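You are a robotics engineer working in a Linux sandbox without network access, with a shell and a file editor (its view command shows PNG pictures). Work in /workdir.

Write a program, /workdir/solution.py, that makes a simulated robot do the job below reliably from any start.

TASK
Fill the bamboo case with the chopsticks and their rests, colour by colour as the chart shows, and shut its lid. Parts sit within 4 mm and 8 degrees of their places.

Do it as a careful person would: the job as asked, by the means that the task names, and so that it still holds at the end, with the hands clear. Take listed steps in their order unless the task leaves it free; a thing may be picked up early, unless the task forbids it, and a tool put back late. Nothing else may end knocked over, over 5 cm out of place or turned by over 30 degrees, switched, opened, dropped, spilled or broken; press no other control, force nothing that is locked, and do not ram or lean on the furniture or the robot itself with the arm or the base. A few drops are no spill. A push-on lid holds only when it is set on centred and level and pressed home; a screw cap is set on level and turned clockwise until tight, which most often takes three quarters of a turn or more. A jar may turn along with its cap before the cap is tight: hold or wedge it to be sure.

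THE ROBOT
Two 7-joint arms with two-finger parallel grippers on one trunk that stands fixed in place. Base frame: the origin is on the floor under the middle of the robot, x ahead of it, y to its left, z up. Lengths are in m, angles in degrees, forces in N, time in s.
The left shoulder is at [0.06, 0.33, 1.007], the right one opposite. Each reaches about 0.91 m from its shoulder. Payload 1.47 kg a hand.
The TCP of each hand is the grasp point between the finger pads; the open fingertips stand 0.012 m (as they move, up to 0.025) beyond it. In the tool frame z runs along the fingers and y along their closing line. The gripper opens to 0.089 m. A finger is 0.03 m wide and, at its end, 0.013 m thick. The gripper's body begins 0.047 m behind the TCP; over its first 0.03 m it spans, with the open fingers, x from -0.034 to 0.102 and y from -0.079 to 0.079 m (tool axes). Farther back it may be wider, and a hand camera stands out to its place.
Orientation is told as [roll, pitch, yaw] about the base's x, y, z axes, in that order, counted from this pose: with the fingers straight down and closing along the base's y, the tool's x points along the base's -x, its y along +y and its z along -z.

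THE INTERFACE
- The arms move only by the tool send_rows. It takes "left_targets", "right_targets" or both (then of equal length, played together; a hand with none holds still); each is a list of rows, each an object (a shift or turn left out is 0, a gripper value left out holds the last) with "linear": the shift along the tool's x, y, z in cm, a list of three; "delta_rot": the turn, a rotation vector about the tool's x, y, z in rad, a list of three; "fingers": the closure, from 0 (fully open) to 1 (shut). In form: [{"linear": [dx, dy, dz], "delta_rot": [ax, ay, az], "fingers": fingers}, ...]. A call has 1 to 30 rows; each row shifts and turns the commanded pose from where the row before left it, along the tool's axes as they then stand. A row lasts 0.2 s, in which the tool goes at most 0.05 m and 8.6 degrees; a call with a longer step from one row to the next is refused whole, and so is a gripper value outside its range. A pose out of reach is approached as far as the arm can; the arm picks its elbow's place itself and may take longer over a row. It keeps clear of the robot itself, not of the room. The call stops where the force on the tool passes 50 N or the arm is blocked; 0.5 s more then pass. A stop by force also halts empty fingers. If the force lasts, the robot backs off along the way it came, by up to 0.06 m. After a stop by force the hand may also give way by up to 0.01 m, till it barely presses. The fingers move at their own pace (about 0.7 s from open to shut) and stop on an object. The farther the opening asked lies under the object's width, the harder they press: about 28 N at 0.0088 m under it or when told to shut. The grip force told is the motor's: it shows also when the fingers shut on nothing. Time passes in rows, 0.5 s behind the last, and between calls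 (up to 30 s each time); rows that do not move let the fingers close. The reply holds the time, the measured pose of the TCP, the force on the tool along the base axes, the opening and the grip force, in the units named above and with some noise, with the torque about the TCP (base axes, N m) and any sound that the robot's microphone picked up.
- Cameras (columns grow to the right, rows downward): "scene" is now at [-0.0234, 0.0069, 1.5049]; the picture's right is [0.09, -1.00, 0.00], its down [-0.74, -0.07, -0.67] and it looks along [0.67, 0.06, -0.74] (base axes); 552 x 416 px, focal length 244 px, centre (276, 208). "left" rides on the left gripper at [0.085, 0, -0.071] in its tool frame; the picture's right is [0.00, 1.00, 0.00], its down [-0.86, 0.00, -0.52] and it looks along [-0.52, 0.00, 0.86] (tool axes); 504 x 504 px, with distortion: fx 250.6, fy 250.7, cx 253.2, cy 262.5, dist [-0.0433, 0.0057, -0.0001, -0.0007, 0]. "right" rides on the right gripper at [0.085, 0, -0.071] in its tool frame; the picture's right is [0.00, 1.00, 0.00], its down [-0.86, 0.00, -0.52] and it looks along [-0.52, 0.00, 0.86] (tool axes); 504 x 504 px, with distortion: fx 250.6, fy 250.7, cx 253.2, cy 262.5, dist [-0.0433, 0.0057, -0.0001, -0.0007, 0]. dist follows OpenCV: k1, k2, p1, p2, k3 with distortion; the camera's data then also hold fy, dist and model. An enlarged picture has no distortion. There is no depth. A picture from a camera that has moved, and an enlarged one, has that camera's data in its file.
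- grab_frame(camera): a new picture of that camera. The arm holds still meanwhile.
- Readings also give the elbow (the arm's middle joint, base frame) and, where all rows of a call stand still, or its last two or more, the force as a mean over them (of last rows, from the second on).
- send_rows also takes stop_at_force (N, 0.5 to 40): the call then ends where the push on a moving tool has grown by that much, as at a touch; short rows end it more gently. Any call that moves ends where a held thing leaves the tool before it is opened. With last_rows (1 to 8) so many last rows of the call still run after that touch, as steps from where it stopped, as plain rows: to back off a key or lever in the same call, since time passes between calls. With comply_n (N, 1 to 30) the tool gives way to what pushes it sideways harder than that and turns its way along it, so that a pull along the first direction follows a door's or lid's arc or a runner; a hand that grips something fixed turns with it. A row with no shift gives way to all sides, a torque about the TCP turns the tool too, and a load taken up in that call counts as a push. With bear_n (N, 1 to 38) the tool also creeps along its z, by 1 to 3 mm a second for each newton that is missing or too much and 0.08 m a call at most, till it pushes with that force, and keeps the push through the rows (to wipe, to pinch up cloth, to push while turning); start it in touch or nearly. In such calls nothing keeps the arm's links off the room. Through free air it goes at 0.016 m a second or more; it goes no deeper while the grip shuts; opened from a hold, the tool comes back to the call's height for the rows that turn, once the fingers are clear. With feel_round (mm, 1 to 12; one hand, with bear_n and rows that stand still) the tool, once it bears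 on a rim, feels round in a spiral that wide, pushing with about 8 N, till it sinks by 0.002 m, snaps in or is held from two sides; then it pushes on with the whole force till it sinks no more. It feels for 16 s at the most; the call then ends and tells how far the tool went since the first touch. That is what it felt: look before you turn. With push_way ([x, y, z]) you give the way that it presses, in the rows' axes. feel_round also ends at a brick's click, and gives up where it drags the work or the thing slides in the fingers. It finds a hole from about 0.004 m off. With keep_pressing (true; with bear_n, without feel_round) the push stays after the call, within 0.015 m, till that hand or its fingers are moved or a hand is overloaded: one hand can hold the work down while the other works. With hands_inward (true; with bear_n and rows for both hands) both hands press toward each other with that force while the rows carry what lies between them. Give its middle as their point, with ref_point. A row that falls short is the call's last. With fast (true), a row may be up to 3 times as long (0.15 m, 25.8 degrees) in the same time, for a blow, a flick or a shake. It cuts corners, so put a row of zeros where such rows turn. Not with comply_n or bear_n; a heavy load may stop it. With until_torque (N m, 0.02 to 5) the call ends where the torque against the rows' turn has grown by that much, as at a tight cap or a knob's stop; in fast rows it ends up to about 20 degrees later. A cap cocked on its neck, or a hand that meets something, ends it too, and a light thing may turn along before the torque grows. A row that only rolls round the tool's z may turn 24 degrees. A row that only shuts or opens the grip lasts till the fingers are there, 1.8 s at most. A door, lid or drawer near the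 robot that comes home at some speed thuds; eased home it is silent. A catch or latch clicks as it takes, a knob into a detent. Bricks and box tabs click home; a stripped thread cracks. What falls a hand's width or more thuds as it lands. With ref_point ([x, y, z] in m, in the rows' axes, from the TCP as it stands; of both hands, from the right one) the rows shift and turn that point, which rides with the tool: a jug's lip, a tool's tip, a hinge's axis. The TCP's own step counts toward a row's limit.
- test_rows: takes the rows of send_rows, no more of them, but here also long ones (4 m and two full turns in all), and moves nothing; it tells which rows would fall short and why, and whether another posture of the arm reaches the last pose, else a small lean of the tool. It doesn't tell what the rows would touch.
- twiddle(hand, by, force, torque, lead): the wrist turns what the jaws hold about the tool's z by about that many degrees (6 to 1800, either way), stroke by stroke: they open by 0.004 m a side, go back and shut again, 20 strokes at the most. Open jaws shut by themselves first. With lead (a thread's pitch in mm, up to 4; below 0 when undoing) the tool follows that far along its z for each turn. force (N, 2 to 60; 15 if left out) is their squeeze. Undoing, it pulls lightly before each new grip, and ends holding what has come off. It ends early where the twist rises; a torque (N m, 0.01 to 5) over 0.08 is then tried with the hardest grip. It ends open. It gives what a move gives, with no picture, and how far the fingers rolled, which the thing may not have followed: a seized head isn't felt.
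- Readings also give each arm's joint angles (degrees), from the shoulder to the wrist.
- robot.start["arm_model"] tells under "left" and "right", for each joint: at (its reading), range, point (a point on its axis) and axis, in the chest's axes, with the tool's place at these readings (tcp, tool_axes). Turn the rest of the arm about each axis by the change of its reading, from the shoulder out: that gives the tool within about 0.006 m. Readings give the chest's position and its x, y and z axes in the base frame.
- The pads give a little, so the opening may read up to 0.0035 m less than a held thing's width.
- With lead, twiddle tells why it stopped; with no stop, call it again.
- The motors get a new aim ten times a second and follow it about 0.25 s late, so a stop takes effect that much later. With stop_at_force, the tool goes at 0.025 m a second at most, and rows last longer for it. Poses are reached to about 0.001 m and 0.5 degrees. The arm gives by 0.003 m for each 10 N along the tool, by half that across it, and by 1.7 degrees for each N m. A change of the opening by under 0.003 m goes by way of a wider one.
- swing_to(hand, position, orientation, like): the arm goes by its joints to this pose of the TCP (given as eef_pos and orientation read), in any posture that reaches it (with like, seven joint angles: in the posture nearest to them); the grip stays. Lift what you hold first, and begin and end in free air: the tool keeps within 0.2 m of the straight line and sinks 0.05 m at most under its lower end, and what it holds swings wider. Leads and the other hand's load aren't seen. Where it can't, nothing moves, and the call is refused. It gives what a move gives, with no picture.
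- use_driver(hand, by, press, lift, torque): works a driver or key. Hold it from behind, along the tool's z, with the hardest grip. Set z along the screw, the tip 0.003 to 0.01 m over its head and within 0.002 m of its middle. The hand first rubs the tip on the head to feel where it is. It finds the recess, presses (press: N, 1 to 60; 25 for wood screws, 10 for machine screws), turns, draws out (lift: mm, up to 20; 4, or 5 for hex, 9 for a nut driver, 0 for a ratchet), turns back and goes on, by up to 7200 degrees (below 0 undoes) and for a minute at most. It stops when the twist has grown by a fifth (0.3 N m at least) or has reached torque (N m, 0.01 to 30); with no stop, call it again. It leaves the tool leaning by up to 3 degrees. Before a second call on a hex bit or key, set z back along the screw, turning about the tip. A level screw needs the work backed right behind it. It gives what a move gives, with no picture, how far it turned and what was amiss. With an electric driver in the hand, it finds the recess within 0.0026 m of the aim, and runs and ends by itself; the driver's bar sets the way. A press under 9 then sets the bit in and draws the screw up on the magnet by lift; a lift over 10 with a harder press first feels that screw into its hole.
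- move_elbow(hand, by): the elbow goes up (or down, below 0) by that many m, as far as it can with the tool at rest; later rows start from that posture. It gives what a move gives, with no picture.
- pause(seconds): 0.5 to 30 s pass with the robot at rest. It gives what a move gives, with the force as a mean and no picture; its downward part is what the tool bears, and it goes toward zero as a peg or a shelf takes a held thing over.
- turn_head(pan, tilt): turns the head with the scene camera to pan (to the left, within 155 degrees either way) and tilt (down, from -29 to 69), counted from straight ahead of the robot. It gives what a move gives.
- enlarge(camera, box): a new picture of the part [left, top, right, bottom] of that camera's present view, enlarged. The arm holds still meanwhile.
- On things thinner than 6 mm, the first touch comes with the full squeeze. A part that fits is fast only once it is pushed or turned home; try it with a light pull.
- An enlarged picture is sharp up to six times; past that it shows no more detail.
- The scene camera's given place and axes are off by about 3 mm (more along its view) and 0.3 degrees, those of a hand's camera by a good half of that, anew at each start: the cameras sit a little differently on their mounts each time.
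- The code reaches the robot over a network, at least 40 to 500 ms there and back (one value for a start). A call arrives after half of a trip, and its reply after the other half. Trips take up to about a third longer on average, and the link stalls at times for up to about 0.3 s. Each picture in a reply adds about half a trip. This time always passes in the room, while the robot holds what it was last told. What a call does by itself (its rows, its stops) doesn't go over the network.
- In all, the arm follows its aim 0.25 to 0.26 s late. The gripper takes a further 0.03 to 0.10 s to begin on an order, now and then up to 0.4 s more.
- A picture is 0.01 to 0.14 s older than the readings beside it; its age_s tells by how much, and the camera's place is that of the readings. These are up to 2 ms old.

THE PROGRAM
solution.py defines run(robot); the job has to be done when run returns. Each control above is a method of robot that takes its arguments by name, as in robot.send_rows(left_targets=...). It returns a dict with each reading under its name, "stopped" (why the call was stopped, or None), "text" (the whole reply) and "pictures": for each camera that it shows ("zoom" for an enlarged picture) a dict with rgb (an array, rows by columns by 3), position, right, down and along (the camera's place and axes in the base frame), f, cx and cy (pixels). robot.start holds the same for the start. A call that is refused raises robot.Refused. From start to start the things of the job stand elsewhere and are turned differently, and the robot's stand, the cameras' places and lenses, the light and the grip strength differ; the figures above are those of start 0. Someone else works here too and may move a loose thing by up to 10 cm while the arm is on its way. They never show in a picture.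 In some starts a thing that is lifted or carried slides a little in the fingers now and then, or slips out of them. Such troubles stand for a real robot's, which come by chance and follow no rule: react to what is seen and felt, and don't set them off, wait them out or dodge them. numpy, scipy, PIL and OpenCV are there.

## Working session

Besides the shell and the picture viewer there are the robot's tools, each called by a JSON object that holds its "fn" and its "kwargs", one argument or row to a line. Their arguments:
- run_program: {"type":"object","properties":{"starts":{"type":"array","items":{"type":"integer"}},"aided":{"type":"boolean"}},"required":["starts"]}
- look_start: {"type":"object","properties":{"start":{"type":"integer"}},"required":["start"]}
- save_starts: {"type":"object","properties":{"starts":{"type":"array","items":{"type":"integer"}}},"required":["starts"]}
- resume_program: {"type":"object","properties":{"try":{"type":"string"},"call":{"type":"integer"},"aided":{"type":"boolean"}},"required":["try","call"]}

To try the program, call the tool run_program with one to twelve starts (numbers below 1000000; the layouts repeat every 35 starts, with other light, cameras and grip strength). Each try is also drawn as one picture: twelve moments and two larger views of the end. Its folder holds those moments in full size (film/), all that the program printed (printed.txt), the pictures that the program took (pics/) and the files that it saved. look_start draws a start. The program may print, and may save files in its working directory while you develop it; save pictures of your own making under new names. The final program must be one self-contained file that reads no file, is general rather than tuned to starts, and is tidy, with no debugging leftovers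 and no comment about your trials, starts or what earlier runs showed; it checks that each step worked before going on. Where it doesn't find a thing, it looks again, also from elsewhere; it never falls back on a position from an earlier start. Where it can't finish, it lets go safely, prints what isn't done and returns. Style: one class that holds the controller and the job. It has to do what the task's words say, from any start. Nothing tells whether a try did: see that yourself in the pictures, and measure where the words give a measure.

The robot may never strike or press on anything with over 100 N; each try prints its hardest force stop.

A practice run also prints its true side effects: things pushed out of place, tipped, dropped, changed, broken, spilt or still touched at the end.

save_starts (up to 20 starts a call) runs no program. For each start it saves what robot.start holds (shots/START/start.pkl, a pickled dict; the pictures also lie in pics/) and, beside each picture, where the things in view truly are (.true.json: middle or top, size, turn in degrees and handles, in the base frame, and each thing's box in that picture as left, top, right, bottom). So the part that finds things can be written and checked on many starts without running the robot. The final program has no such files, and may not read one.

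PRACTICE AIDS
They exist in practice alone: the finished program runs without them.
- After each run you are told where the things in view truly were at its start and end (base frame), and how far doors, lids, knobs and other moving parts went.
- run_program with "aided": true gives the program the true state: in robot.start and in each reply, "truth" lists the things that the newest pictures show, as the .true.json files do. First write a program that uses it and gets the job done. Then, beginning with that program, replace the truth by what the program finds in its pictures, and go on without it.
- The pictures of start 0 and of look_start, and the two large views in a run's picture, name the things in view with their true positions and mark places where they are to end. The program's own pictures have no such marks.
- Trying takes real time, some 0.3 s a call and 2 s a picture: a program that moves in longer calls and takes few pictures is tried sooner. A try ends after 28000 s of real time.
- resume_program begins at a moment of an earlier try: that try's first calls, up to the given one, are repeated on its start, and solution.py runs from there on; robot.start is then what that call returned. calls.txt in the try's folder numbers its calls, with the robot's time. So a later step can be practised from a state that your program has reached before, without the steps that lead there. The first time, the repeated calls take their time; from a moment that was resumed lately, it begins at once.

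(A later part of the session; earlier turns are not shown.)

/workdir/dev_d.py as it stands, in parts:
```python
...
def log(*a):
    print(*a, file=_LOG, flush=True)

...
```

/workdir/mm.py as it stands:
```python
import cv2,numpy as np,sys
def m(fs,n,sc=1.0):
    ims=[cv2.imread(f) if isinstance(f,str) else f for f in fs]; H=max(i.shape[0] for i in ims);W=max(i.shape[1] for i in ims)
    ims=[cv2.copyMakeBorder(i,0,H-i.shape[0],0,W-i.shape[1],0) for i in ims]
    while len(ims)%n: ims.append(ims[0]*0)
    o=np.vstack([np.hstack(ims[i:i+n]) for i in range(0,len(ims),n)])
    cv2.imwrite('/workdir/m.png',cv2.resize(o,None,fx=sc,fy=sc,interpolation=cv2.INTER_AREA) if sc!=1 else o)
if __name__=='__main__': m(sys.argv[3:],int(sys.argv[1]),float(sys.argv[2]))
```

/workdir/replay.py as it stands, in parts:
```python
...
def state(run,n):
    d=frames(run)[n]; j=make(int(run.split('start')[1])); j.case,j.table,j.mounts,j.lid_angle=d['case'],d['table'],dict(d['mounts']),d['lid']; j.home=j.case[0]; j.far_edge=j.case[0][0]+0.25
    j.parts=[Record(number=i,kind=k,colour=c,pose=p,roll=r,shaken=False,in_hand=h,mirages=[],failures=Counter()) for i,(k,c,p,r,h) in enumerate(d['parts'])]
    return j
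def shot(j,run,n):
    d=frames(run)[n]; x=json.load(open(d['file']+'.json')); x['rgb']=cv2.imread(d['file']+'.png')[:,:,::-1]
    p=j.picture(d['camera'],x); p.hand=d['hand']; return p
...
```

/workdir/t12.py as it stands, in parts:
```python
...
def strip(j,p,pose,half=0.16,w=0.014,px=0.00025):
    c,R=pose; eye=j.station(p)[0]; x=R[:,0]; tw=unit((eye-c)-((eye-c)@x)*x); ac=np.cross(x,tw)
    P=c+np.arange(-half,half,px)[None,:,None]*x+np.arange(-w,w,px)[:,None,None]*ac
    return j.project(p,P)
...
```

{"fn": "run_program", "kwargs": {
  "starts": [2079,2080,2081,2082,2083,2084,2085,2103],
  "aided": true
}}

```text
start 2079: the program ran to its end; ended at 1154 s after 787 calls; force stops 0; side effects: none; picture: runs/034_start2079/film.png
truly, at the start (base frame, m): bamboo case middle [0.532, 0.247, 0.753], turned -90.0 degrees; red chopstick rest middle [0.423, 0.021, 0.748], turned -31.0 degrees; red chopstick middle [0.6, 0.533, 0.758], turned 0.0 degrees; red chopstick middle [0.6, -0.035, 0.758], turned 180.0 degrees; yellow chopstick rest middle [0.398, 0.517, 0.748], turned -89.0 degrees; yellow chopstick middle [0.6, 0.477, 0.758], turned 0.0 degrees; yellow chopstick middle [0.6, -0.091, 0.758], turned 180.0 degrees; green chopstick rest middle [0.366, -0.119, 0.748], turned -4.0 degrees; green chopstick middle [0.6, 0.561, 0.758], turned 0.0 degrees; green chopstick middle [0.6, -0.063, 0.758], turned 180.0 degrees; blue chopstick rest middle [0.395, 0.452, 0.748], turned -119.0 degrees; blue chopstick middle [0.6, 0.449, 0.758], turned 0.0 degrees; blue chopstick middle [0.6, -0.007, 0.758], turned 180.0 degrees; black chopstick rest middle [0.415, -0.052, 0.748], turned 112.0 degrees; black chopstick middle [0.6, 0.505, 0.758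], turned 0.0 degrees; black chopstick middle [0.6, 0.021, 0.758], turned 180.0 degrees
truly, at the end (base frame, m): bamboo case middle [0.539, 0.247, 0.753], turned -85.0 degrees; red chopstick rest middle [0.606, 0.369, 0.753], turned 96.0 degrees; red chopstick middle [0.626, 0.22, 0.758], turned -85.0 degrees; red chopstick middle [0.61, 0.218, 0.758], turned -85.0 degrees; yellow chopstick rest middle [0.566, 0.367, 0.753], turned 95.0 degrees; yellow chopstick middle [0.572, 0.215, 0.758], turned -85.0 degrees; yellow chopstick middle [0.588, 0.217, 0.758], turned -85.0 degrees; green chopstick rest middle [0.53, 0.363, 0.753], turned 95.0 degrees; green chopstick middle [0.534, 0.212, 0.758], turned -85.0 degrees; green chopstick middle [0.55, 0.214, 0.758], turned -85.0 degrees; blue chopstick rest middle [0.491, 0.36, 0.753], turned 95.0 degrees; blue chopstick middle [0.496, 0.21, 0.758], turned -85.0 degrees; blue chopstick middle [0.513, 0.21, 0.758], turned -85.0 degrees; black chopstick rest middle [0.454, 0.358, 0.753], turned 95.0 degrees; black chopstick middle [0.473, 0.207, 0.758], turned -85.0 degrees; chopstick bundle middle [0.539, 0.664, 0.752], turned -91.0 degrees
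Done: the case is packed and its lid is shut.

start 2080: the program ran to its end; ended at 1324 s after 919 calls; force stops 0; side effects: none; picture: runs/034_start2080/film.png
truly, at the start (base frame, m): bamboo case middle [0.596, 0.157, 0.753], turned -89.0 degrees; red chopstick rest middle [0.486, -0.038, 0.748], turned -176.0 degrees; red chopstick middle [0.65, 0.483, 0.758], turned 0.0 degrees; red chopstick middle [0.65, -0.085, 0.758], turned 180.0 degrees; yellow chopstick rest middle [0.462, 0.522, 0.748], turned -161.0 degrees; yellow chopstick middle [0.65, 0.427, 0.758], turned 0.0 degrees; yellow chopstick middle [0.65, -0.141, 0.758], turned 180.0 degrees; green chopstick rest middle [0.45, -0.138, 0.748], turned 44.0 degrees; green chopstick middle [0.65, 0.511, 0.758], turned 0.0 degrees; green chopstick middle [0.65, -0.113, 0.758], turned 180.0 degrees; blue chopstick rest middle [0.444, 0.385, 0.748], turned 147.0 degrees; blue chopstick middle [0.65, 0.399, 0.758], turned 0.0 degrees; blue chopstick middle [0.65, -0.057, 0.758], turned 180.0 degrees; black chopstick rest middle [0.423, -0.057, 0.748], turned 14.0 degrees; black chopstick middle [0.65, 0.455, 0.758], turned 0.0 degrees; black chopstick middle [0.65, -0.029, 0.758], turned 180.0 degrees
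truly, at the end (base frame, m): bamboo case middle [0.597, 0.146, 0.753], turned -92.0 degrees; red chopstick rest middle [0.677, 0.261, 0.753], turned -91.0 degrees; red chopstick middle [0.68, 0.109, 0.758], turned -91.0 degrees; red chopstick middle [0.663, 0.11, 0.758], turned -92.0 degrees; yellow chopstick rest middle [0.637, 0.262, 0.753], turned 89.0 degrees; yellow chopstick middle [0.626, 0.111, 0.758], turned -92.0 degrees; yellow chopstick middle [0.642, 0.11, 0.758], turned -91.0 degrees; green chopstick rest middle [0.599, 0.263, 0.753], turned -91.0 degrees; green chopstick middle [0.587, 0.112, 0.758], turned -92.0 degrees; green chopstick middle [0.603, 0.112, 0.758], turned -92.0 degrees; blue chopstick rest middle [0.561, 0.264, 0.753], turned -91.0 degrees; blue chopstick middle [0.565, 0.113, 0.758], turned -92.0 degrees; blue chopstick middle [0.55, 0.114, 0.758], turned -92.0 degrees; black chopstick rest middle [0.524, 0.264, 0.753], turned -91.0 degrees; black chopstick middle [0.527, 0.115, 0.758], turned -92.0 degrees; chopstick bundle middle [0.589, 0.614, 0.752], turned -91.0 degrees
Done: the case is packed and its lid is shut.

start 2081: the program ran to its end; ended at 1335 s after 780 calls; force stops 0; side effects: none; picture: runs/034_start2081/film.png
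truly, at the start (base frame, m): bamboo case middle [0.556, 0.088, 0.753], turned -68.0 degrees; red chopstick rest middle [0.439, -0.169, 0.748], turned 127.0 degrees; red chopstick middle [0.6, 0.383, 0.758], turned 0.0 degrees; red chopstick middle [0.6, -0.185, 0.758], turned -180.0 degrees; yellow chopstick rest middle [0.419, 0.458, 0.748], turned -154.0 degrees; yellow chopstick middle [0.6, 0.327, 0.758], turned 0.0 degrees; yellow chopstick middle [0.6, -0.241, 0.758], turned -180.0 degrees; green chopstick rest middle [0.416, -0.251, 0.748], turned 87.0 degrees; green chopstick middle [0.6, 0.411, 0.758], turned 0.0 degrees; green chopstick middle [0.6, -0.213, 0.758], turned -180.0 degrees; blue chopstick rest middle [0.444, 0.318, 0.748], turned 93.0 degrees; blue chopstick middle [0.6, 0.299, 0.758], turned 0.0 degrees; blue chopstick middle [0.6, -0.157, 0.758], turned -180.0 degrees; black chopstick rest middle [0.378, -0.158, 0.748], turned -88.0 degrees; black chopstick middle [0.6, 0.355, 0.758], turned 0.0 degrees; black chopstick middle [0.6, -0.129, 0.758], turned -180.0 degrees
truly, at the end (base frame, m): bamboo case middle [0.557, 0.087, 0.753], turned -68.0 degrees; red chopstick rest middle [0.584, 0.224, 0.753], turned 111.0 degrees; red chopstick middle [0.632, 0.08, 0.758], turned -68.0 degrees; red chopstick middle [0.648, 0.087, 0.758], turned -68.0 degrees; yellow chopstick rest middle [0.548, 0.21, 0.753], turned 112.0 degrees; yellow chopstick middle [0.613, 0.073, 0.758], turned -68.0 degrees; yellow chopstick middle [0.598, 0.067, 0.758], turned -68.0 degrees; green chopstick rest middle [0.514, 0.197, 0.753], turned -68.0 degrees; green chopstick middle [0.577, 0.059, 0.758], turned -68.0 degrees; green chopstick middle [0.563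, 0.053, 0.758], turned -68.0 degrees; blue chopstick rest middle [0.479, 0.181, 0.753], turned -68.0 degrees; blue chopstick middle [0.542, 0.045, 0.758], turned -68.0 degrees; blue chopstick middle [0.528, 0.038, 0.758], turned -68.0 degrees; black chopstick rest middle [0.443, 0.166, 0.753], turned -68.0 degrees; black chopstick middle [0.507, 0.03, 0.758], turned -68.0 degrees; chopstick bundle middle [0.532, 0.567, 0.752], turned -90.0 degrees
Done: the case is packed and its lid is shut.

start 2082: the program ran to its end; ended at 4925 s after 2192 calls; force stops 0; side effects: none; picture: runs/034_start2082/film.png
truly, at the start (base frame, m): bamboo case middle [0.588, 0.199, 0.753], turned -99.0 degrees; red chopstick rest middle [0.482, -0.013, 0.748], turned 119.0 degrees; red chopstick middle [0.65, 0.483, 0.758], turned 0.0 degrees; red chopstick middle [0.65, -0.085, 0.758], turned 180.0 degrees; yellow chopstick rest middle [0.498, 0.542, 0.748], turned 88.0 degrees; yellow chopstick middle [0.65, 0.427, 0.758], turned 0.0 degrees; yellow chopstick middle [0.65, -0.141, 0.758], turned 180.0 degrees; green chopstick rest middle [0.448, -0.144, 0.748], turned 162.0 degrees; green chopstick middle [0.65, 0.511, 0.758], turned 0.0 degrees; green chopstick middle [0.65, -0.113, 0.758], turned 180.0 degrees; blue chopstick rest middle [0.474, 0.455, 0.748], turned -102.0 degrees; blue chopstick middle [0.65, 0.399, 0.758], turned 0.0 degrees; blue chopstick middle [0.65, -0.057, 0.758], turned 180.0 degrees; black chopstick rest middle [0.427, 0.034, 0.748], turned 78.0 degrees; black chopstick middle [0.65, 0.455, 0.758], turned 0.0 degrees; black chopstick middle [0.65, -0.029, 0.758], turned 180.0 degrees
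truly, at the end (base frame, m): bamboo case middle [0.591, 0.2, 0.753], turned -100.0 degrees; red chopstick rest middle [0.687, 0.301, 0.753], turned 79.0 degrees; red chopstick middle [0.651, 0.155, 0.758], turned -100.0 degrees; red chopstick middle [0.671, 0.158, 0.761], turned -101.0 degrees; yellow chopstick rest middle [0.649, 0.309, 0.753], turned -100.0 degrees; yellow chopstick middle [0.615, 0.162, 0.758], turned -100.0 degrees; yellow chopstick middle [0.63, 0.161, 0.758], turned -100.0 degrees; green chopstick rest middle [0.611, 0.315, 0.753], turned -100.0 degrees; green chopstick middle [0.578, 0.169, 0.758], turned -100.0 degrees; green chopstick middle [0.593, 0.167, 0.758], turned -100.0 degrees; blue chopstick rest middle [0.574, 0.322, 0.753], turned -100.0 degrees; blue chopstick middle [0.54, 0.175, 0.758], turned -101.0 degrees; blue chopstick middle [0.556, 0.173, 0.758], turned -100.0 degrees; black chopstick rest middle [0.536, 0.329, 0.753], turned 79.0 degrees; black chopstick middle [0.519, 0.179, 0.758], turned -100.0 degrees; black chopstick middle [0.503, 0.183, 0.758], turned -100.0 degrees
Not done: not in its place: red chopstick. 14 of 15 parts are packed and the lid isn't shut.

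start 2083: the program ran to its end; ended at 1943 s after 1015 calls; force stops 0; side effects: none; picture: runs/034_start2083/film.png
truly, at the start (base frame, m): bamboo case middle [0.522, 0.051, 0.753], turned -92.0 degrees; red chopstick rest middle [0.511, -0.193, 0.748], turned 89.0 degrees; red chopstick middle [0.65, 0.333, 0.758], turned 0.0 degrees; red chopstick middle [0.65, -0.235, 0.758], turned 180.0 degrees; yellow chopstick rest middle [0.437, 0.418, 0.748], turned -107.0 degrees; yellow chopstick middle [0.65, 0.277, 0.758], turned 0.0 degrees; yellow chopstick middle [0.65, -0.291, 0.758], turned 180.0 degrees; green chopstick rest middle [0.469, -0.297, 0.748], turned 115.0 degrees; green chopstick middle [0.65, 0.361, 0.758], turned 0.0 degrees; green chopstick middle [0.65, -0.263, 0.758], turned 180.0 degrees; blue chopstick rest middle [0.49, 0.302, 0.748], turned -102.0 degrees; blue chopstick middle [0.65, 0.249, 0.758], turned 0.0 degrees; blue chopstick middle [0.65, -0.207, 0.758], turned 180.0 degrees; black chopstick rest middle [0.433, -0.206, 0.748], turned -135.0 degrees; black chopstick middle [0.65, 0.305, 0.758], turned 0.0 degrees; black chopstick middle [0.65, -0.179, 0.758], turned 180.0 degrees
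truly, at the end (base frame, m): bamboo case middle [0.521, 0.052, 0.753], turned -92.0 degrees; red chopstick rest middle [0.6, 0.166, 0.753], turned -92.0 degrees; red chopstick middle [0.604, 0.016, 0.758], turned -92.0 degrees; red chopstick middle [0.588, 0.016, 0.758], turned -91.0 degrees; yellow chopstick rest middle [0.561, 0.167, 0.753], turned 88.0 degrees; yellow chopstick middle [0.55, 0.016, 0.758], turned -92.0 degrees; yellow chopstick middle [0.565, 0.017, 0.758], turned -92.0 degrees; green chopstick rest middle [0.523, 0.167, 0.753], turned 88.0 degrees; green chopstick middle [0.512, 0.017, 0.758], turned -92.0 degrees; green chopstick middle [0.527, 0.017, 0.758], turned -91.0 degrees; blue chopstick rest middle [0.485, 0.169, 0.753], turned -92.0 degrees; blue chopstick middle [0.49, 0.019, 0.758], turned -92.0 degrees; blue chopstick middle [0.475, 0.02, 0.758], turned -92.0 degrees; black chopstick rest middle [0.448, 0.17, 0.753], turned 89.0 degrees; black chopstick middle [0.451, 0.019, 0.758], turned -92.0 degrees; black chopstick middle [0.436, 0.022, 0.758], turned -91.0 degrees
Done: the case is packed and its lid is shut.

start 2084: the program ran to its end; ended at 5078 s after 2378 calls; force stops 0; side effects: none; picture: runs/034_start2084/film.png
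truly, at the start (base frame, m): bamboo case middle [0.545, 0.247, 0.753], turned -171.0 degrees; red chopstick rest middle [0.397, 0.007, 0.748], turned -30.0 degrees; red chopstick middle [0.6, 0.533, 0.758], turned 0.0 degrees; red chopstick middle [0.6, -0.035, 0.758], turned 180.0 degrees; yellow chopstick rest middle [0.428, 0.598, 0.748], turned -91.0 degrees; yellow chopstick middle [0.6, 0.477, 0.758], turned 0.0 degrees; yellow chopstick middle [0.6, -0.091, 0.758], turned 180.0 degrees; green chopstick rest middle [0.415, -0.106, 0.748], turned -161.0 degrees; green chopstick middle [0.6, 0.561, 0.758], turned 0.0 degrees; green chopstick middle [0.6, -0.063, 0.758], turned 180.0 degrees; blue chopstick rest middle [0.424, 0.507, 0.748], turned -127.0 degrees; blue chopstick middle [0.6, 0.449, 0.758], turned 0.0 degrees; blue chopstick middle [0.6, -0.007, 0.758], turned 180.0 degrees; black chopstick rest middle [0.407, -0.04, 0.748], turned -12.0 degrees; black chopstick middle [0.6, 0.505, 0.758], turned 0.0 degrees; black chopstick middle [0.6, 0.021, 0.758], turned 180.0 degrees
truly, at the end (base frame, m): bamboo case middle [0.545, 0.241, 0.753], turned -170.0 degrees; red chopstick rest middle [0.674, 0.187, 0.753], turned 11.0 degrees; red chopstick middle [0.529, 0.152, 0.758], turned -170.0 degrees; red chopstick middle [0.526, 0.155, 0.763], turned -170.0 degrees; yellow chopstick rest middle [0.666, 0.225, 0.753], turned 10.0 degrees; yellow chopstick middle [0.521, 0.19, 0.758], turned -170.0 degrees; yellow chopstick middle [0.517, 0.206, 0.758], turned -170.0 degrees; green chopstick rest middle [0.659, 0.262, 0.753], turned 10.0 degrees; green chopstick middle [0.514, 0.228, 0.758], turned -170.0 degrees; green chopstick middle [0.512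, 0.243, 0.758], turned -170.0 degrees; blue chopstick rest middle [0.654, 0.3, 0.753], turned -170.0 degrees; blue chopstick middle [0.506, 0.265, 0.758], turned -170.0 degrees; blue chopstick middle [0.504, 0.28, 0.758], turned -170.0 degrees; black chopstick rest middle [0.645, 0.338, 0.753], turned -170.0 degrees; black chopstick middle [0.499, 0.303, 0.758], turned -170.0 degrees; black chopstick middle [0.497, 0.318, 0.758], turned -170.0 degrees
Not done: not in its place: red chopstick, red chopstick. 13 of 15 parts are packed and the lid isn't shut.

start 2085: the program ran to its end; ended at 2845 s after 1632 calls; force stops 0; side effects: none; picture: runs/034_start2085/film.png
truly, at the start (base frame, m): bamboo case middle [0.552, 0.069, 0.753], turned -88.0 degrees; red chopstick rest middle [0.398, -0.112, 0.748], turned 33.0 degrees; red chopstick middle [0.6, 0.383, 0.758], turned 0.0 degrees; red chopstick middle [0.6, -0.185, 0.758], turned 180.0 degrees; yellow chopstick rest middle [0.415, 0.437, 0.748], turned -41.0 degrees; yellow chopstick middle [0.6, 0.327, 0.758], turned 0.0 degrees; yellow chopstick middle [0.6, -0.241, 0.758], turned 180.0 degrees; green chopstick rest middle [0.401, -0.187, 0.748], turned 82.0 degrees; green chopstick middle [0.6, 0.411, 0.758], turned 0.0 degrees; green chopstick middle [0.6, -0.213, 0.758], turned 180.0 degrees; blue chopstick rest middle [0.387, 0.186, 0.748], turned 6.0 degrees; blue chopstick middle [0.6, 0.299, 0.758], turned 0.0 degrees; blue chopstick middle [0.6, -0.157, 0.758], turned 180.0 degrees; black chopstick rest middle [0.451, -0.2, 0.748], turned -72.0 degrees; black chopstick middle [0.6, 0.355, 0.758], turned 0.0 degrees; black chopstick middle [0.6, -0.129, 0.758],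 turned 180.0 degrees
truly, at the end (base frame, m): bamboo case middle [0.551, 0.069, 0.753], turned -88.0 degrees; red chopstick rest middle [0.623, 0.189, 0.753], turned -88.0 degrees; red chopstick middle [0.635, 0.038, 0.758], turned -88.0 degrees; red chopstick middle [0.62, 0.036, 0.758], turned -88.0 degrees; yellow chopstick rest middle [0.584, 0.187, 0.753], turned -88.0 degrees; yellow chopstick middle [0.597, 0.036, 0.758], turned -88.0 degrees; yellow chopstick middle [0.582, 0.036, 0.758], turned -88.0 degrees; green chopstick rest middle [0.546, 0.185, 0.753], turned 92.0 degrees; green chopstick middle [0.56, 0.035, 0.758], turned -88.0 degrees; green chopstick middle [0.543, 0.036, 0.758], turned -89.0 degrees; blue chopstick rest middle [0.509, 0.184, 0.753], turned -88.0 degrees; blue chopstick middle [0.522, 0.035, 0.758], turned -88.0 degrees; blue chopstick middle [0.506, 0.033, 0.758], turned -88.0 degrees; black chopstick rest middle [0.472, 0.183, 0.753], turned -88.0 degrees; black chopstick middle [0.483, 0.033, 0.758], turned -88.0 degrees; chopstick bundle middle [0.533, 0.567, 0.752], turned -90.0 degrees
Done: the case is packed and its lid is shut.

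start 2103: the program ran to its end; ended at 6282 s after 2365 calls; force stops 0; side effects: none; picture: runs/034_start2103/film.png
truly, at the start (base frame, m): bamboo case middle [0.595, 0.133, 0.753], turned -90.0 degrees; red chopstick rest middle [0.504, -0.101, 0.748], turned -62.0 degrees; red chopstick middle [0.7, 0.433, 0.758], turned 0.0 degrees; red chopstick middle [0.7, -0.135, 0.758], turned 180.0 degrees; yellow chopstick rest middle [0.529, 0.499, 0.748], turned -113.0 degrees; yellow chopstick middle [0.7, 0.377, 0.758], turned 0.0 degrees; yellow chopstick middle [0.7, -0.191, 0.758], turned 180.0 degrees; green chopstick rest middle [0.494, -0.173, 0.748], turned 37.0 degrees; green chopstick middle [0.7, 0.461, 0.758], turned 0.0 degrees; green chopstick middle [0.7, -0.163, 0.758], turned 180.0 degrees; blue chopstick rest middle [0.49, 0.345, 0.748], turned 36.0 degrees; blue chopstick middle [0.7, 0.349, 0.758], turned 0.0 degrees; blue chopstick middle [0.7, -0.107, 0.758], turned 180.0 degrees; black chopstick rest middle [0.558, -0.129, 0.748], turned -81.0 degrees; black chopstick middle [0.7, 0.405, 0.758], turned 0.0 degrees; black chopstick middle [0.7, -0.079, 0.758], turned 180.0 degrees
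truly, at the end (base frame, m): bamboo case middle [0.601, 0.132, 0.753], turned -89.0 degrees; red chopstick rest middle [0.675, 0.252, 0.753], turned 91.0 degrees; red chopstick middle [0.686, 0.102, 0.758], turned -88.0 degrees; red chopstick middle [0.67, 0.1, 0.758], turned -89.0 degrees; yellow chopstick rest middle [0.637, 0.251, 0.753], turned 92.0 degrees; yellow chopstick middle [0.632, 0.1, 0.758], turned -89.0 degrees; yellow chopstick middle [0.649, 0.099, 0.758], turned -89.0 degrees; green chopstick rest middle [0.599, 0.249, 0.753], turned -88.0 degrees; green chopstick middle [0.602, 0.1, 0.758], turned -83.0 degrees; green chopstick middle [0.612, 0.098, 0.761], turned -87.0 degrees; blue chopstick rest middle [0.561, 0.247, 0.753], turned 91.0 degrees; blue chopstick middle [0.557, 0.099, 0.758], turned -89.0 degrees; blue chopstick middle [0.567, 0.097, 0.762], turned -85.0 degrees; black chopstick rest middle [0.523, 0.248, 0.753], turned -89.0 degrees; black chopstick middle [0.533, 0.097, 0.758], turned -89.0 degrees; black chopstick middle [0.518, 0.096, 0.758], turned -89.0 degrees
Not done: not in its place: green chopstick, green chopstick, blue chopstick. 12 of 15 parts are packed and the lid isn't shut.
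```

```bash
cd /workdir && cp sol_031.py solution.py; python sm.py 034 | cut -c1-420; grep -h "lid view" runs/034*/log.txt; for s in 2079 2080 2081 2082 2083 2084 2085 2103; do echo $s; grep -A7 "INJECTED SHOVE" runs/034_start$s/log.txt | grep -v "      #\|swung\|creep" | cut -c1-70 | tr '\n' '|' | cut -c1-600; echo; done
```

```text
2079 END 1440 feel:redr0.076 INJECTED PUT BACK REGAIN CLOSER ROLL again:yellowc INJECTED again:bluec HIGH:bluec-0.046 again:bluec/stop SEARCH CLOSER ROLL CLOSER ROLL CLOSER ROLL INJECTED PUT BACK REGAIN CLOSER ROLL again:blackr
2080 END 1633 INJECTED MOVE FAILED SEARCH CLOSER ROLL again:yellowc REGAIN CLOSER MIRAGE SEARCH REGAIN CLOSER*2 ROLL again:yellowc INJECTED HIGH:blackc-0.084 again:blackc HIGH:blackc-0.084 again:blackc HIGH:blackc-0.084 SEARCH CLOSER ROLL CLOSER ROLL again:redr/stop SEARCH CLOSER ROLL MOVED?:blackc-0.084 again:blackc feel:blackr-0.076 INJECTED REGAIN
2081 END 1501 INJECTED PUT BACK REGAIN CLOSER ROLL again:redr INJECTED feel:greenr0.000 HIGH:bluec-0.030 again:bluec*2 HIGH:bluec-0.030 SEARCH CLOSER ROLL MOVED?:bluec-0.030 again:bluec INJECTED PUT BACK REGAIN CLOSER ROLL again:bluer SOUND
2082 END 6772 INJECTED CLOSER ROLL again:redc HIGH:redc0.068 again:redc HIGH:redc0.068 SEARCH REGAIN CLOSER MIRAGE GONE MOVE FAILED SEARCH REGAIN CLOSER MIRAGE GONE CLOSER ROLL again:redc MOVE FAILED SEARCH REGAIN GONE CLOSER ROLL again:redc SEARCH REGAIN again:redc SEARCH CLOSER ROLL CLOSER MIRAGE SEARCH REGAIN CLOSER MIRAGE CLOSER ROLL again:redc HIGH:redc0.084 SEARCH REGAIN GONE CLOSER ROLL again:redc MOVE FAILED 
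2083 END 2398 CLOSER*5 INJECTED PUT BACK CLOSER ROLL again:redc HIGH:redc0.068 CLOSER ROLL again:redc HIGH:redc0.068 CLOSER ROLL SEARCH REGAIN CLOSER MIRAGE CLOSER ROLL SEARCH CLOSER*2 ROLL CLOSER ROLL MOVED?:redr0.076 again:redr INJECTED PUT BACK REGAIN CLOSER ROLL again:greenr INJECTED PUT BACK REGAIN CLOSER ROLL again:blackc
2084 END 7141 INJECTED REGAIN CLOSER MIRAGE SEARCH REGAIN CLOSER MIRAGE CLOSER*2 ROLL again:redc MOVED?:redc0.068 SEARCH REGAIN again:redr/stop feel:yellowr0.038 feel:greenr0.000 MOVED?:blackr-0.076 SEARCH CLOSER MIRAGE CLOSER MIRAGE REGAIN CLOSER MIRAGE CLOSER MIRAGE CLOSER MIRAGE CLOSER again:blackr/stop SEARCH REGAIN CLOSER ROLL HIGH:redc0.084 SEARCH REGAIN again:redc HIGH:redc0.084 SEARCH REGAIN CLOSER MIRAGE CLO
2085 END 4012 CLOSER*2 INJECTED*2 PUT BACK REGAIN CLOSER ROLL again:redc feel:redr0.076 HIGH:yellowc0.046 CLOSER ROLL again:yellowc HIGH:yellowc0.046 CLOSER ROLL again:yellowc HIGH:yellowc0.046 CLOSER ROLL SEARCH REGAIN CLOSER ROLL CLOSER*2 ROLL ROOM SEARCH REGAIN CLOSER MIRAGE CLOSER MIRAGE CLOSER ROLL again:yellowc HIGH:yellowc0.046 CLOSER ROLL again:yellowc HIGH:yellowc0.046 CLOSER ROLL again:yellowc HIGH:yellowc0
2103 END 7886 CLOSER*2 INJECTED PUT BACK REGAIN CLOSER ROLL again:yellowc INJECTED SEARCH REGAIN HIGH:bluec-0.030 again:bluec*2 INJECTED PUT BACK REGAIN CLOSER ROLL again:blackc feel:blackr-0.076 SEARCH REGAIN CLOSER*2 ROLL HIGH:greenc0.008 SEARCH REGAIN again:greenc SEARCH REGAIN again:greenc HIGH:greenc0.008 SEARCH REGAIN again:greenc SEARCH REGAIN again:greenc SEARCH REGAIN again:greenc SEARCH REGAIN again:greenc 
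  lid view case 0.38 lid 0.80
  lid view case 0.16 lid 0.07
  lid view case 0.50 lid 0.90
  lid view case 0.50 lid 1.00
  lid view case 0.88 lid 1.00
  lid view case 0.44 lid 0.88
2079
    INJECTED SHOVE at 3 [-11.  24.   0.] -3.9|    case [-0.1 -0.2 -0. ] 0.03 0.09|    case [-1.  -0.9  0. ] 0.58 0.10|    PUT BACK|    REGAIN CASE|    lid 120.0 0.98|--|    INJECTED SHOVE at 14 [-28. -25.   0.] -3.3|    case [ 0.1 -0.  -0. ] 0.01 0.06|    case [ 0.9 -0.  -0. ] 0.13 0.11|    PUT BACK|    REGAIN CASE|    lid 120.0 0.94|

2080
    INJECTED SHOVE at 4 [39. 15.  0.] 2.2|    MOVE FAILED left stopped in row 17 (left hand): the held thing lef|    SLIPPED|  SEARCH [('yellow', 'chopstick')] [0.6561 0.2655 0.8449]|      guess yellow chopstick [ 0.632 -0.056  0.757] -0.04 0|      guess yellow chopstick [0.64  0.108 0.757] 0.69 0|--|    INJECTED SHOVE at 15 [16. 40.  0.] -2.2|lid namespace(hand='right', side=1, facing=-1, radius=0.18, slant=-25,|  lid view case 0.16 lid 0.07|  in stopped in row 2 (right hand): the force on the tool changed by a|  arc 6 [ 54.5 -36.5  10.7] stopped in row 2 (right hand): the force o|

2081
    INJECTED SHOVE at 2 [-10. -22.   0.] -5.5|    case [-0.   0.2 -0. ] 0.01 0.08|    case [-6.6  5.8  0. ] 0.43 0.52|    PUT BACK|    REGAIN CASE|    lid 120.0 0.85|--|    INJECTED SHOVE at 11 [ 25. -33.   0.] 9.4|    case [-0.1 -0.1 -0. ] 0.00 0.16|    case [-0.5 -1.8  0. ] 0.72 0.07|    PUT BACK|    REGAIN CASE|

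2082
    INJECTED SHOVE at 8 [  7. -32.   0.] -0.3|    case [-0.1  0.1 -0. ] 0.00 0.14|    case [ 0.9 -6.6 -0. ] 0.42 0.38|    PUT BACK|    REGAIN CASE|    lid 120.0 0.94|--|    INJECTED SHOVE at 13 [-17.  20.   0.] 2.0|    case [0. 0. 0.] 0.01 0.07|    case [-0.4  0.  -0. ] 0.31 0.07|    PUT BACK|    REGAIN CASE|    lid 120.0 0.93|

2083
    INJECTED SHOVE at 8 [ 29. -36.   0.] 4.2|    case [-0.  0. -0.] 0.00 0.06|    case [-2.1  0.9  0. ] 0.70 0.17|    PUT BACK|    REGAIN CASE|    lid 120.0 0.93|--|    INJECTED SHOVE at 13 [-15. -42.   0.] 0.4|    case [ 0.1 -0.  -0. ] 0.01 0.05|    case [ 1.  0. -0.] 0.10 0.00|    PUT BACK|    REGAIN CASE|    lid 120.0 0.93|

2084
    INJECTED SHOVE at 1 [ 16. -14.   0.] 3.2|    case [0.1 0.1 0. ] 0.01 0.38|    case [ 3.6 -4.3  0. ] 0.67 0.70|    lowered [ 0.7 -0.5  4.7] [-0.3, 0.7, 1.2] True|

2085
    INJECTED SHOVE at 1 [-52.  16.   0.] 2.6|    case [0.  0.2 0. ] 0.01 0.09|    case [ 4.8  0.8 -0. ] 0.08 0.50|    PUT BACK|    REGAIN CASE|    lid 120.0 0.94|--|    INJECTED SHOVE at 14 [-22. -10.   0.] 6.7|    case [-0.1  0.1 -0. ] 0.01 0.17|    case [-4.7 -0.  -0. ] 1.90 0.24|    PUT BACK|    REGAIN CASE|    lid 120.0 0.94|

2103
    INJECTED SHOVE at 4 [24. 51.  0.] -2.3|    case [-0.1 -0.3 -0. ] 0.06 0.16|    case [ 1.8 -3.8 -0. ] 2.33 0.46|    PUT BACK|    REGAIN CASE|    lid 120.0 0.96|--|    INJECTED SHOVE at 11 [-48.  31.   0.] 1.5|    case [0. 0. 0.] 0.00 0.00|    case [0. 0. 0.] 0.00 0.00|    PUT BACK|    REGAIN CASE|    lid 120.0 1.00|
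```

```bash
cd /workdir && cat > lg.py <<'E'
import sys,re
run,a,n=sys.argv[1],sys.argv[2],int(sys.argv[3]); skip=int(sys.argv[4]) if len(sys.argv)>4 else 0
L=[l.rstrip() for l in open(f'runs/{run}/log.txt')]; i=next(k for k,l in enumerate(L) if a in l); out=[]; last=''
for l in L[i:]:
    s=l.strip()
    if s.startswith('#'): last=s; continue
    if s.split()[0] in ('swung','case','guess','lid','creep','lifted','elbow','known') and not(s.startswith('creep') and s.endswith('True')): continue
    if s.startswith('inspect') and float(s.split()[3])>0.75: continue
    s=re.sub(r' +',' ',s).replace('chopstick','c').replace('TRUE-est','T').replace('[ ','[').replace(' ]',']')
    s=re.sub(r' clock ([\d.]+) .*',r' @\1',s); s=re.sub(r'tilt \d+ z','z',s)
    if s.startswith('ROLL'): s='ROLL '+s.split()[1]+' '+s[s.index('tilt'):s.index('[')]+s[s.rfind(' T '):]
    if s.startswith(('gripped','lowered')): s=s[:s.rindex('[')]+('STOP' if s.endswith('True') else '')
    out.append((last+' ' if last else '')+s[:110]); last=''
print('\n'.join(out[skip:skip+n]))
E
python lg.py 034_start2082 "INJECTED STRAY" 62
```

```text
Traceback (most recent call last):
  File "/workdir/lg.py", line 7, in <module>
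    if s.split()[0] in ('swung','case','guess','lid','creep','lifted','elbow','known') and not(s.startswith('creep') and s.endswith('True')): continue
       ~~~~~~~~~^^^
IndexError: list index out of range
```

```bash
cd /workdir && sed -i "s/    if s.startswith('#'): last=s; continue/    if not s: continue\n    if s.startswith('#'): last=s; continue/" lg.py; python lg.py 034_start2082 "INJECTED STRAY" 58
```

```text
INJECTED STRAY red
SEATED
red c 0.068 right cost 2.6 (0, 0.025) pitch 0 rolls 0 28 direct @154.5
#16 examine red c 1.00 1.00 0 [-0.3 0.1 0.9] [-0. 0.3 0.] T [-0.2 -0.6 -0.4] yaw -0.0 z [0.754, 0.761]
gripped 0.0065 of 0.0066 
#17 lowered [-1.1 1. 12.8] STOP
#19 examine red c 1.00 1.00 0 [0.3 6.6 1.] [0. -0.6 -5.9] T [0.3 0.5 -0.5] yaw -0.4 z [0.754, 0.761]
#22 CLOSER
ROLL red tilt 3  T [-0.2 0.2 0.9] yaw -0.6 z [0.751, 0.773]
red c 0.068 right cost 3.5 (0, 0.045) pitch 0 rolls 10 28 direct @230.0
#24 examine red c 0.98 0.96 0 [0.2 -0.1 1.] [-0. -0.1 -0.] T [-0.4 0.2 -0.2] yaw -0.6 z [0.751, 0.773]
gripped 0.0073 of 0.0070 
#25 lowered [0.2 0.2 5.] 
#27 examine red c 0.95 1.00 0 [-0.4 -2.7 4.2] [0. -2.1 -0.9] T [-0.2 0.6 -0.6] yaw -0.2 z [0.751, 0.771]
red c 0.068 right cost 4.8 (0, 0.0) pitch -10 rolls 20 28 direct @275.9
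#29 examine red c 0.95 0.97 0 [-0.2 0. 0.] [-0. 0.1 0.] T [-0.1 0.6 -0.7] yaw -0.3 z [0.751, 0.771]
gripped 0.0066 of 0.0060 
#30 lowered [0.5 -0.5 2.3] 
#32 examine red c 0.96 0.96 0 [0.5 -1.5 3.6] [0. -2.2 -1.7] T [-0.6 0.2 -0.1] yaw 0.3 z [0.752, 0.77]
#36 inspect red c 0.05 [-8.5 -4. 7.1] [0. -1.8 2.2] T [-1.2 -7.9 0.5] yaw -6.2 z [0.754, 0.761]
#39 inspect red c 0.00 [42. -3.7 -0.] [-0. 0. 0.3] T [-1.2 -7.9 0.5] yaw -6.2 z [0.754, 0.761]
SEARCH [('red', 'c')] [0.58762794 0.19880485 0.73947809]
#41 REGAIN CASE
#55 CLOSER
#57 MIRAGE red c [0.65464002 0.15527597 0.75444279]
#61 GONE black rest
#63 red c 0.084 left cost 1.7 (0, 0.0) pitch 0 rolls 0 14 direct @647.4
#65 examine red c 0.97 0.93 0 [-1. -0.1 0.4] [0. -0. 0.] T [0.4 0.3 -0.5] yaw 0.3 z [0.752, 0.77]
gripped 0.0043 of 0.0060 
MOVE FAILED left stopped in row 3 (left hand): the held thing left the tool; the commanded pose is now the mea
SEARCH [('red', 'c')] [0.6473 0.1582 0.8395]
#67 REGAIN CASE
#81 CLOSER
#83 MIRAGE red c [0.63759036 0.12963757 0.79169154]
#87 GONE black rest
#92 CLOSER
ROLL red tilt 2  T [-0.5 0.1 0.4] yaw 0.4 z [0.752, 0.77]
red c 0.084 left cost 1.7 (180, 0.0) pitch 0 rolls 0 14 direct @1033.8
#94 examine red c 0.93 0.90 0 [0.5 -0.1 0.2] [0. -0. 0.1] T [-1. 0.2 0.2] yaw 0.2 z [0.752, 0.77]
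creep [2.1 -0.3 4.1] [0.2, 0.0, 1.7] True
gripped 0.0043 of 0.0060 
MOVE FAILED left stopped in row 4 (left hand): the held thing left the tool; the commanded pose is now the mea
SEARCH [('red', 'c')] [0.6505 0.1556 0.8489]
#96 REGAIN CASE
#114 GONE black rest
#119 CLOSER
ROLL red tilt 2  T [-0.3 0.5 0.] yaw -0.1 z [0.753, 0.77]
red c 0.084 left cost 1.8 (0, -0.025) pitch 0 rolls 0 14 direct @1365.7
#121 examine red c 0.92 0.97 0 [-1.1 -0.1 0.6] [0. -0.4 0.] T [0.8 0.7 -0.5] yaw -0.1 z [0.753, 0.77]
creep [2.3 0.5 4.7] [-0.1, 1.1, -0.1] True
gripped 0.0000 of 0.0054 
SEARCH [('red', 'c')] [0.6536 0.1848 0.8348]
#123 REGAIN CASE
#147 red c 0.084 left cost 1.8 (180, -0.025) pitch 0 rolls 0 14 direct @1693.2
#149 examine red c 0.91 0.81 0 [1.1 0.7 -0.5] [0. 1.4 -0.1] T [-0.3 -0. -0.1] yaw -0.0 z [0.752, 0.77]
creep [1.9 -1.4 4.] [-0.7, -0.1, 1.3] True
gripped 0.0002 of 0.0054 
SEARCH [('red', 'c')] [0.6543 0.1789 0.8351]
```

```bash
cd /workdir && cat > sh.py <<'E'
# montage of logged shots by their # numbers, cropped round the case
from replay import *
ims=[]; S=int(sys.argv[1])
for a in sys.argv[2:]:
    if '_' in a: run=a; continue
    n=int(a); j=state(run,n); P=shot(j,run,n)
    im=cv2.resize(P.rgb.astype(np.uint8)[:420,42:462,::-1],(S,S),interpolation=cv2.INTER_AREA); cv2.putText(im,run[-4:]+' #'+a,(4,16),0,0.6,(0,255,255),2); ims.append(im)
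while len(ims)%4: ims.append(ims[0]*0)
cv2.imwrite('m.png',np.vstack([np.hstack(ims[i:i+4]) for i in range(0,len(ims),4)]))
E
python sh.py 380 034_start2082 17 18 19 27 35 39 65 66; python lg.py 034_start2084 "INJECTED SHOVE" 30; echo; python lg.py 034_start2103 "INJECTED STRAY" 36
```

```text
INJECTED SHOVE at 1 [16. -14. 0.] 3.2
#20 lowered [0.7 -0.5 4.7] STOP
#22 REGAIN CASE
#27 CLOSER
MIRAGE red c [0.53955424 0.16217855 0.75758849]
SEARCH [('red', 'c')] [0.5455 0.2659 0.9137]
#29 REGAIN CASE
#33 CLOSER
#35 MIRAGE red c [0.53756327 0.6267284 0.79450105]
#51 CLOSER
#56 CLOSER
ROLL red tilt 4  T [57.6 70. 3.7] yaw 88.0 z [0.753, 0.763]
red c 0.068 left cost 4.3 (0, 0.025) pitch 0 rolls 0 28 direct @557.4
#58 examine red c 0.44 0.25 0 [-4.7 -3.7 10.7] [0.2 1.7 -1.5] T [60.5 75.3 -5.2] yaw 89.5 z [0.753, 0.763]
SEARCH [('red', 'c')] [0.4498 0.1793 0.8218]
#60 REGAIN CASE
#80 red rest 0.076 left cost 4.5 ends pitch 0 rolls 0 0 STOPOVER @845.5
#82 examine red rest 1.00 1.00 0 [0. -0.8 0.3] [0. -0. -0.9] T [0.4 0.8 0.3] yaw -0.3 z [0.74, 0.757]
gripped 0.0439 of 0.0440 
#85 examine red rest 0.91 0.97 0 [-1.7 -0.6 -1.] [0. -0. 0.1] T [0.8 0.6 0.4] yaw 0.1 z [0.745, 0.762]
red rest 0.076 left cost 18.6 (0, -0.015) pitch -10 rolls 0 8 direct @901.9
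#87 examine red rest 0.91 1.00 0 [0.7 0.7 0.] [-0. -0. -0.1] T [0. -0.1 0.4] yaw 0.2 z [0.745, 0.762]
gripped 0.0164 of 0.0160 
#88 creep [-0.1 0.2 -0.7] [0.6, -0.5, 0.2] True
#90 examine red rest 1.00 1.00 0 [-0.3 0.9 -0.2] [-0. 0. 0.4] T [0.4 -0.8 -0.4] yaw 0.3 z [0.745, 0.762]
SEATED
yellow c 0.046 left cost 1.2 (180, 0.025) pitch 0 rolls 0 -14 direct @937.7
#92 examine yellow c 0.97 1.00 0 [-0. 0.4 -0.2] [0. 0. 0.1] T [-0. 0.2 0.3] yaw 0.0 z [0.754, 0.761]
gripped 0.0069 of 0.0066 
#93 lowered [0.4 0.3 -0.3] 

INJECTED STRAY green
SEATED
green c -0.008 left cost 3.9 (180, 0.0) pitch 0 rolls 0 14 direct @610.0
#59 examine green c 0.93 0.97 0 [0.3 0.8 -1.2] [0. -0.2 0.] T [-0.3 -0.3 -0.] yaw 0.2 z [0.754, 0.761]
gripped 0.0059 of 0.0060 
#60 creep [1.9 -0.5 5.] [-0.1, 0.8, 1.7] True
lowered [-0.4 2.3 9.7] STOP
#62 examine green c 0.55 0.25 0 [-3.6 2.3 8.4] [0. -8.1 3.2] T [3.1 2.6 -8.9] yaw 3.5 z [0.753, 0.763]
SEARCH [('green', 'c')] [0.6269 0.1 0.8798]
#64 REGAIN CASE
#84 green rest 0.000 left cost 0.0 (0, 0.0) pitch 0 rolls 0 0 direct @942.2
#86 examine green rest 1.00 1.00 0 [-0.5 -0.4 0.4] [0. 0. -2.] T [0.3 0. -0.9] yaw 0.2 z [0.74, 0.757]
gripped 0.0159 of 0.0160 
#89 examine green rest 1.00 1.00 0 [0.3 0.5 -0.4] [-0. 0. 0.] T [0.2 -0.6 -0.5] yaw -0.6 z [0.745, 0.762]
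SEATED
blue c -0.030 right cost 0.5 (0, 0.0) pitch 0 rolls 0 0 direct @1006.3
#91 examine blue c 0.98 0.97 0 [-0.7 -0.5 -0.8] [0. 0. 0.1] T [0.6 0.4 -0.1] yaw 0.0 z [0.754, 0.761]
gripped 0.0060 of 0.0060 
#92 lowered [1.4 1.6 7.9] STOP
#94 examine blue c 0.98 0.97 0 [-0. -2.5 2.6] [0. 1.5 1.3] T [0.7 -0.3 -0.4] yaw -0.2 z [0.753, 0.766]
blue c -0.030 left cost 0.5 (0, 0.0) pitch 0 rolls 0 0 direct @1060.1
#96 examine blue c 1.00 1.00 0 [-0.2 -0.2 0.] [0. 0.1 -0.] T [0.9 -0.1 -0.5] yaw -0.1 z [0.753, 0.766]
creep [0.9 0.2 8.2] [-0.8, 0.8, 1.7] True
gripped 0.0000 of 0.0060 
blue c -0.030 left cost 0.5 (180, 0.0) pitch 0 rolls 0 0 direct @1089.2
#98 examine blue c 0.94 0.88 0 [0.4 0.2 -0.8] [0. -0.4 -0.] T [0.5 -0.3 0.4] yaw -0.1 z [0.753, 0.766]
creep [-0.7 -0.8 8.4] [0.9, 0.5, 1.3] True
gripped 0.0000 of 0.0060 
SEATED
blue c -0.046 left cost 4.1 (180, 0.0) pitch -10 rolls 0 21 direct @1115.1
#100 examine blue c 0.93 0.90 0 [0.1 -0.2 0.8] [0. 0.4 0.] T [-0.6 -0.3 -0.3] yaw 0.2 z [0.754, 0.761]
gripped 0.0061 of 0.0060 
#101 lowered [0.1 -0.3 0.3] 
#103 examine blue c 0.91 0.93 0 [-1. 0.9 -0.4] [0. -0.2 -0.1] T [0.3 -1.1 0.6] yaw -0.3 z [0.754, 0.762]
SEATED
blue rest -0.038 left cost 0.1 (0, 0.0) pitch 0 rolls 0 0 direct @1159.3
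```

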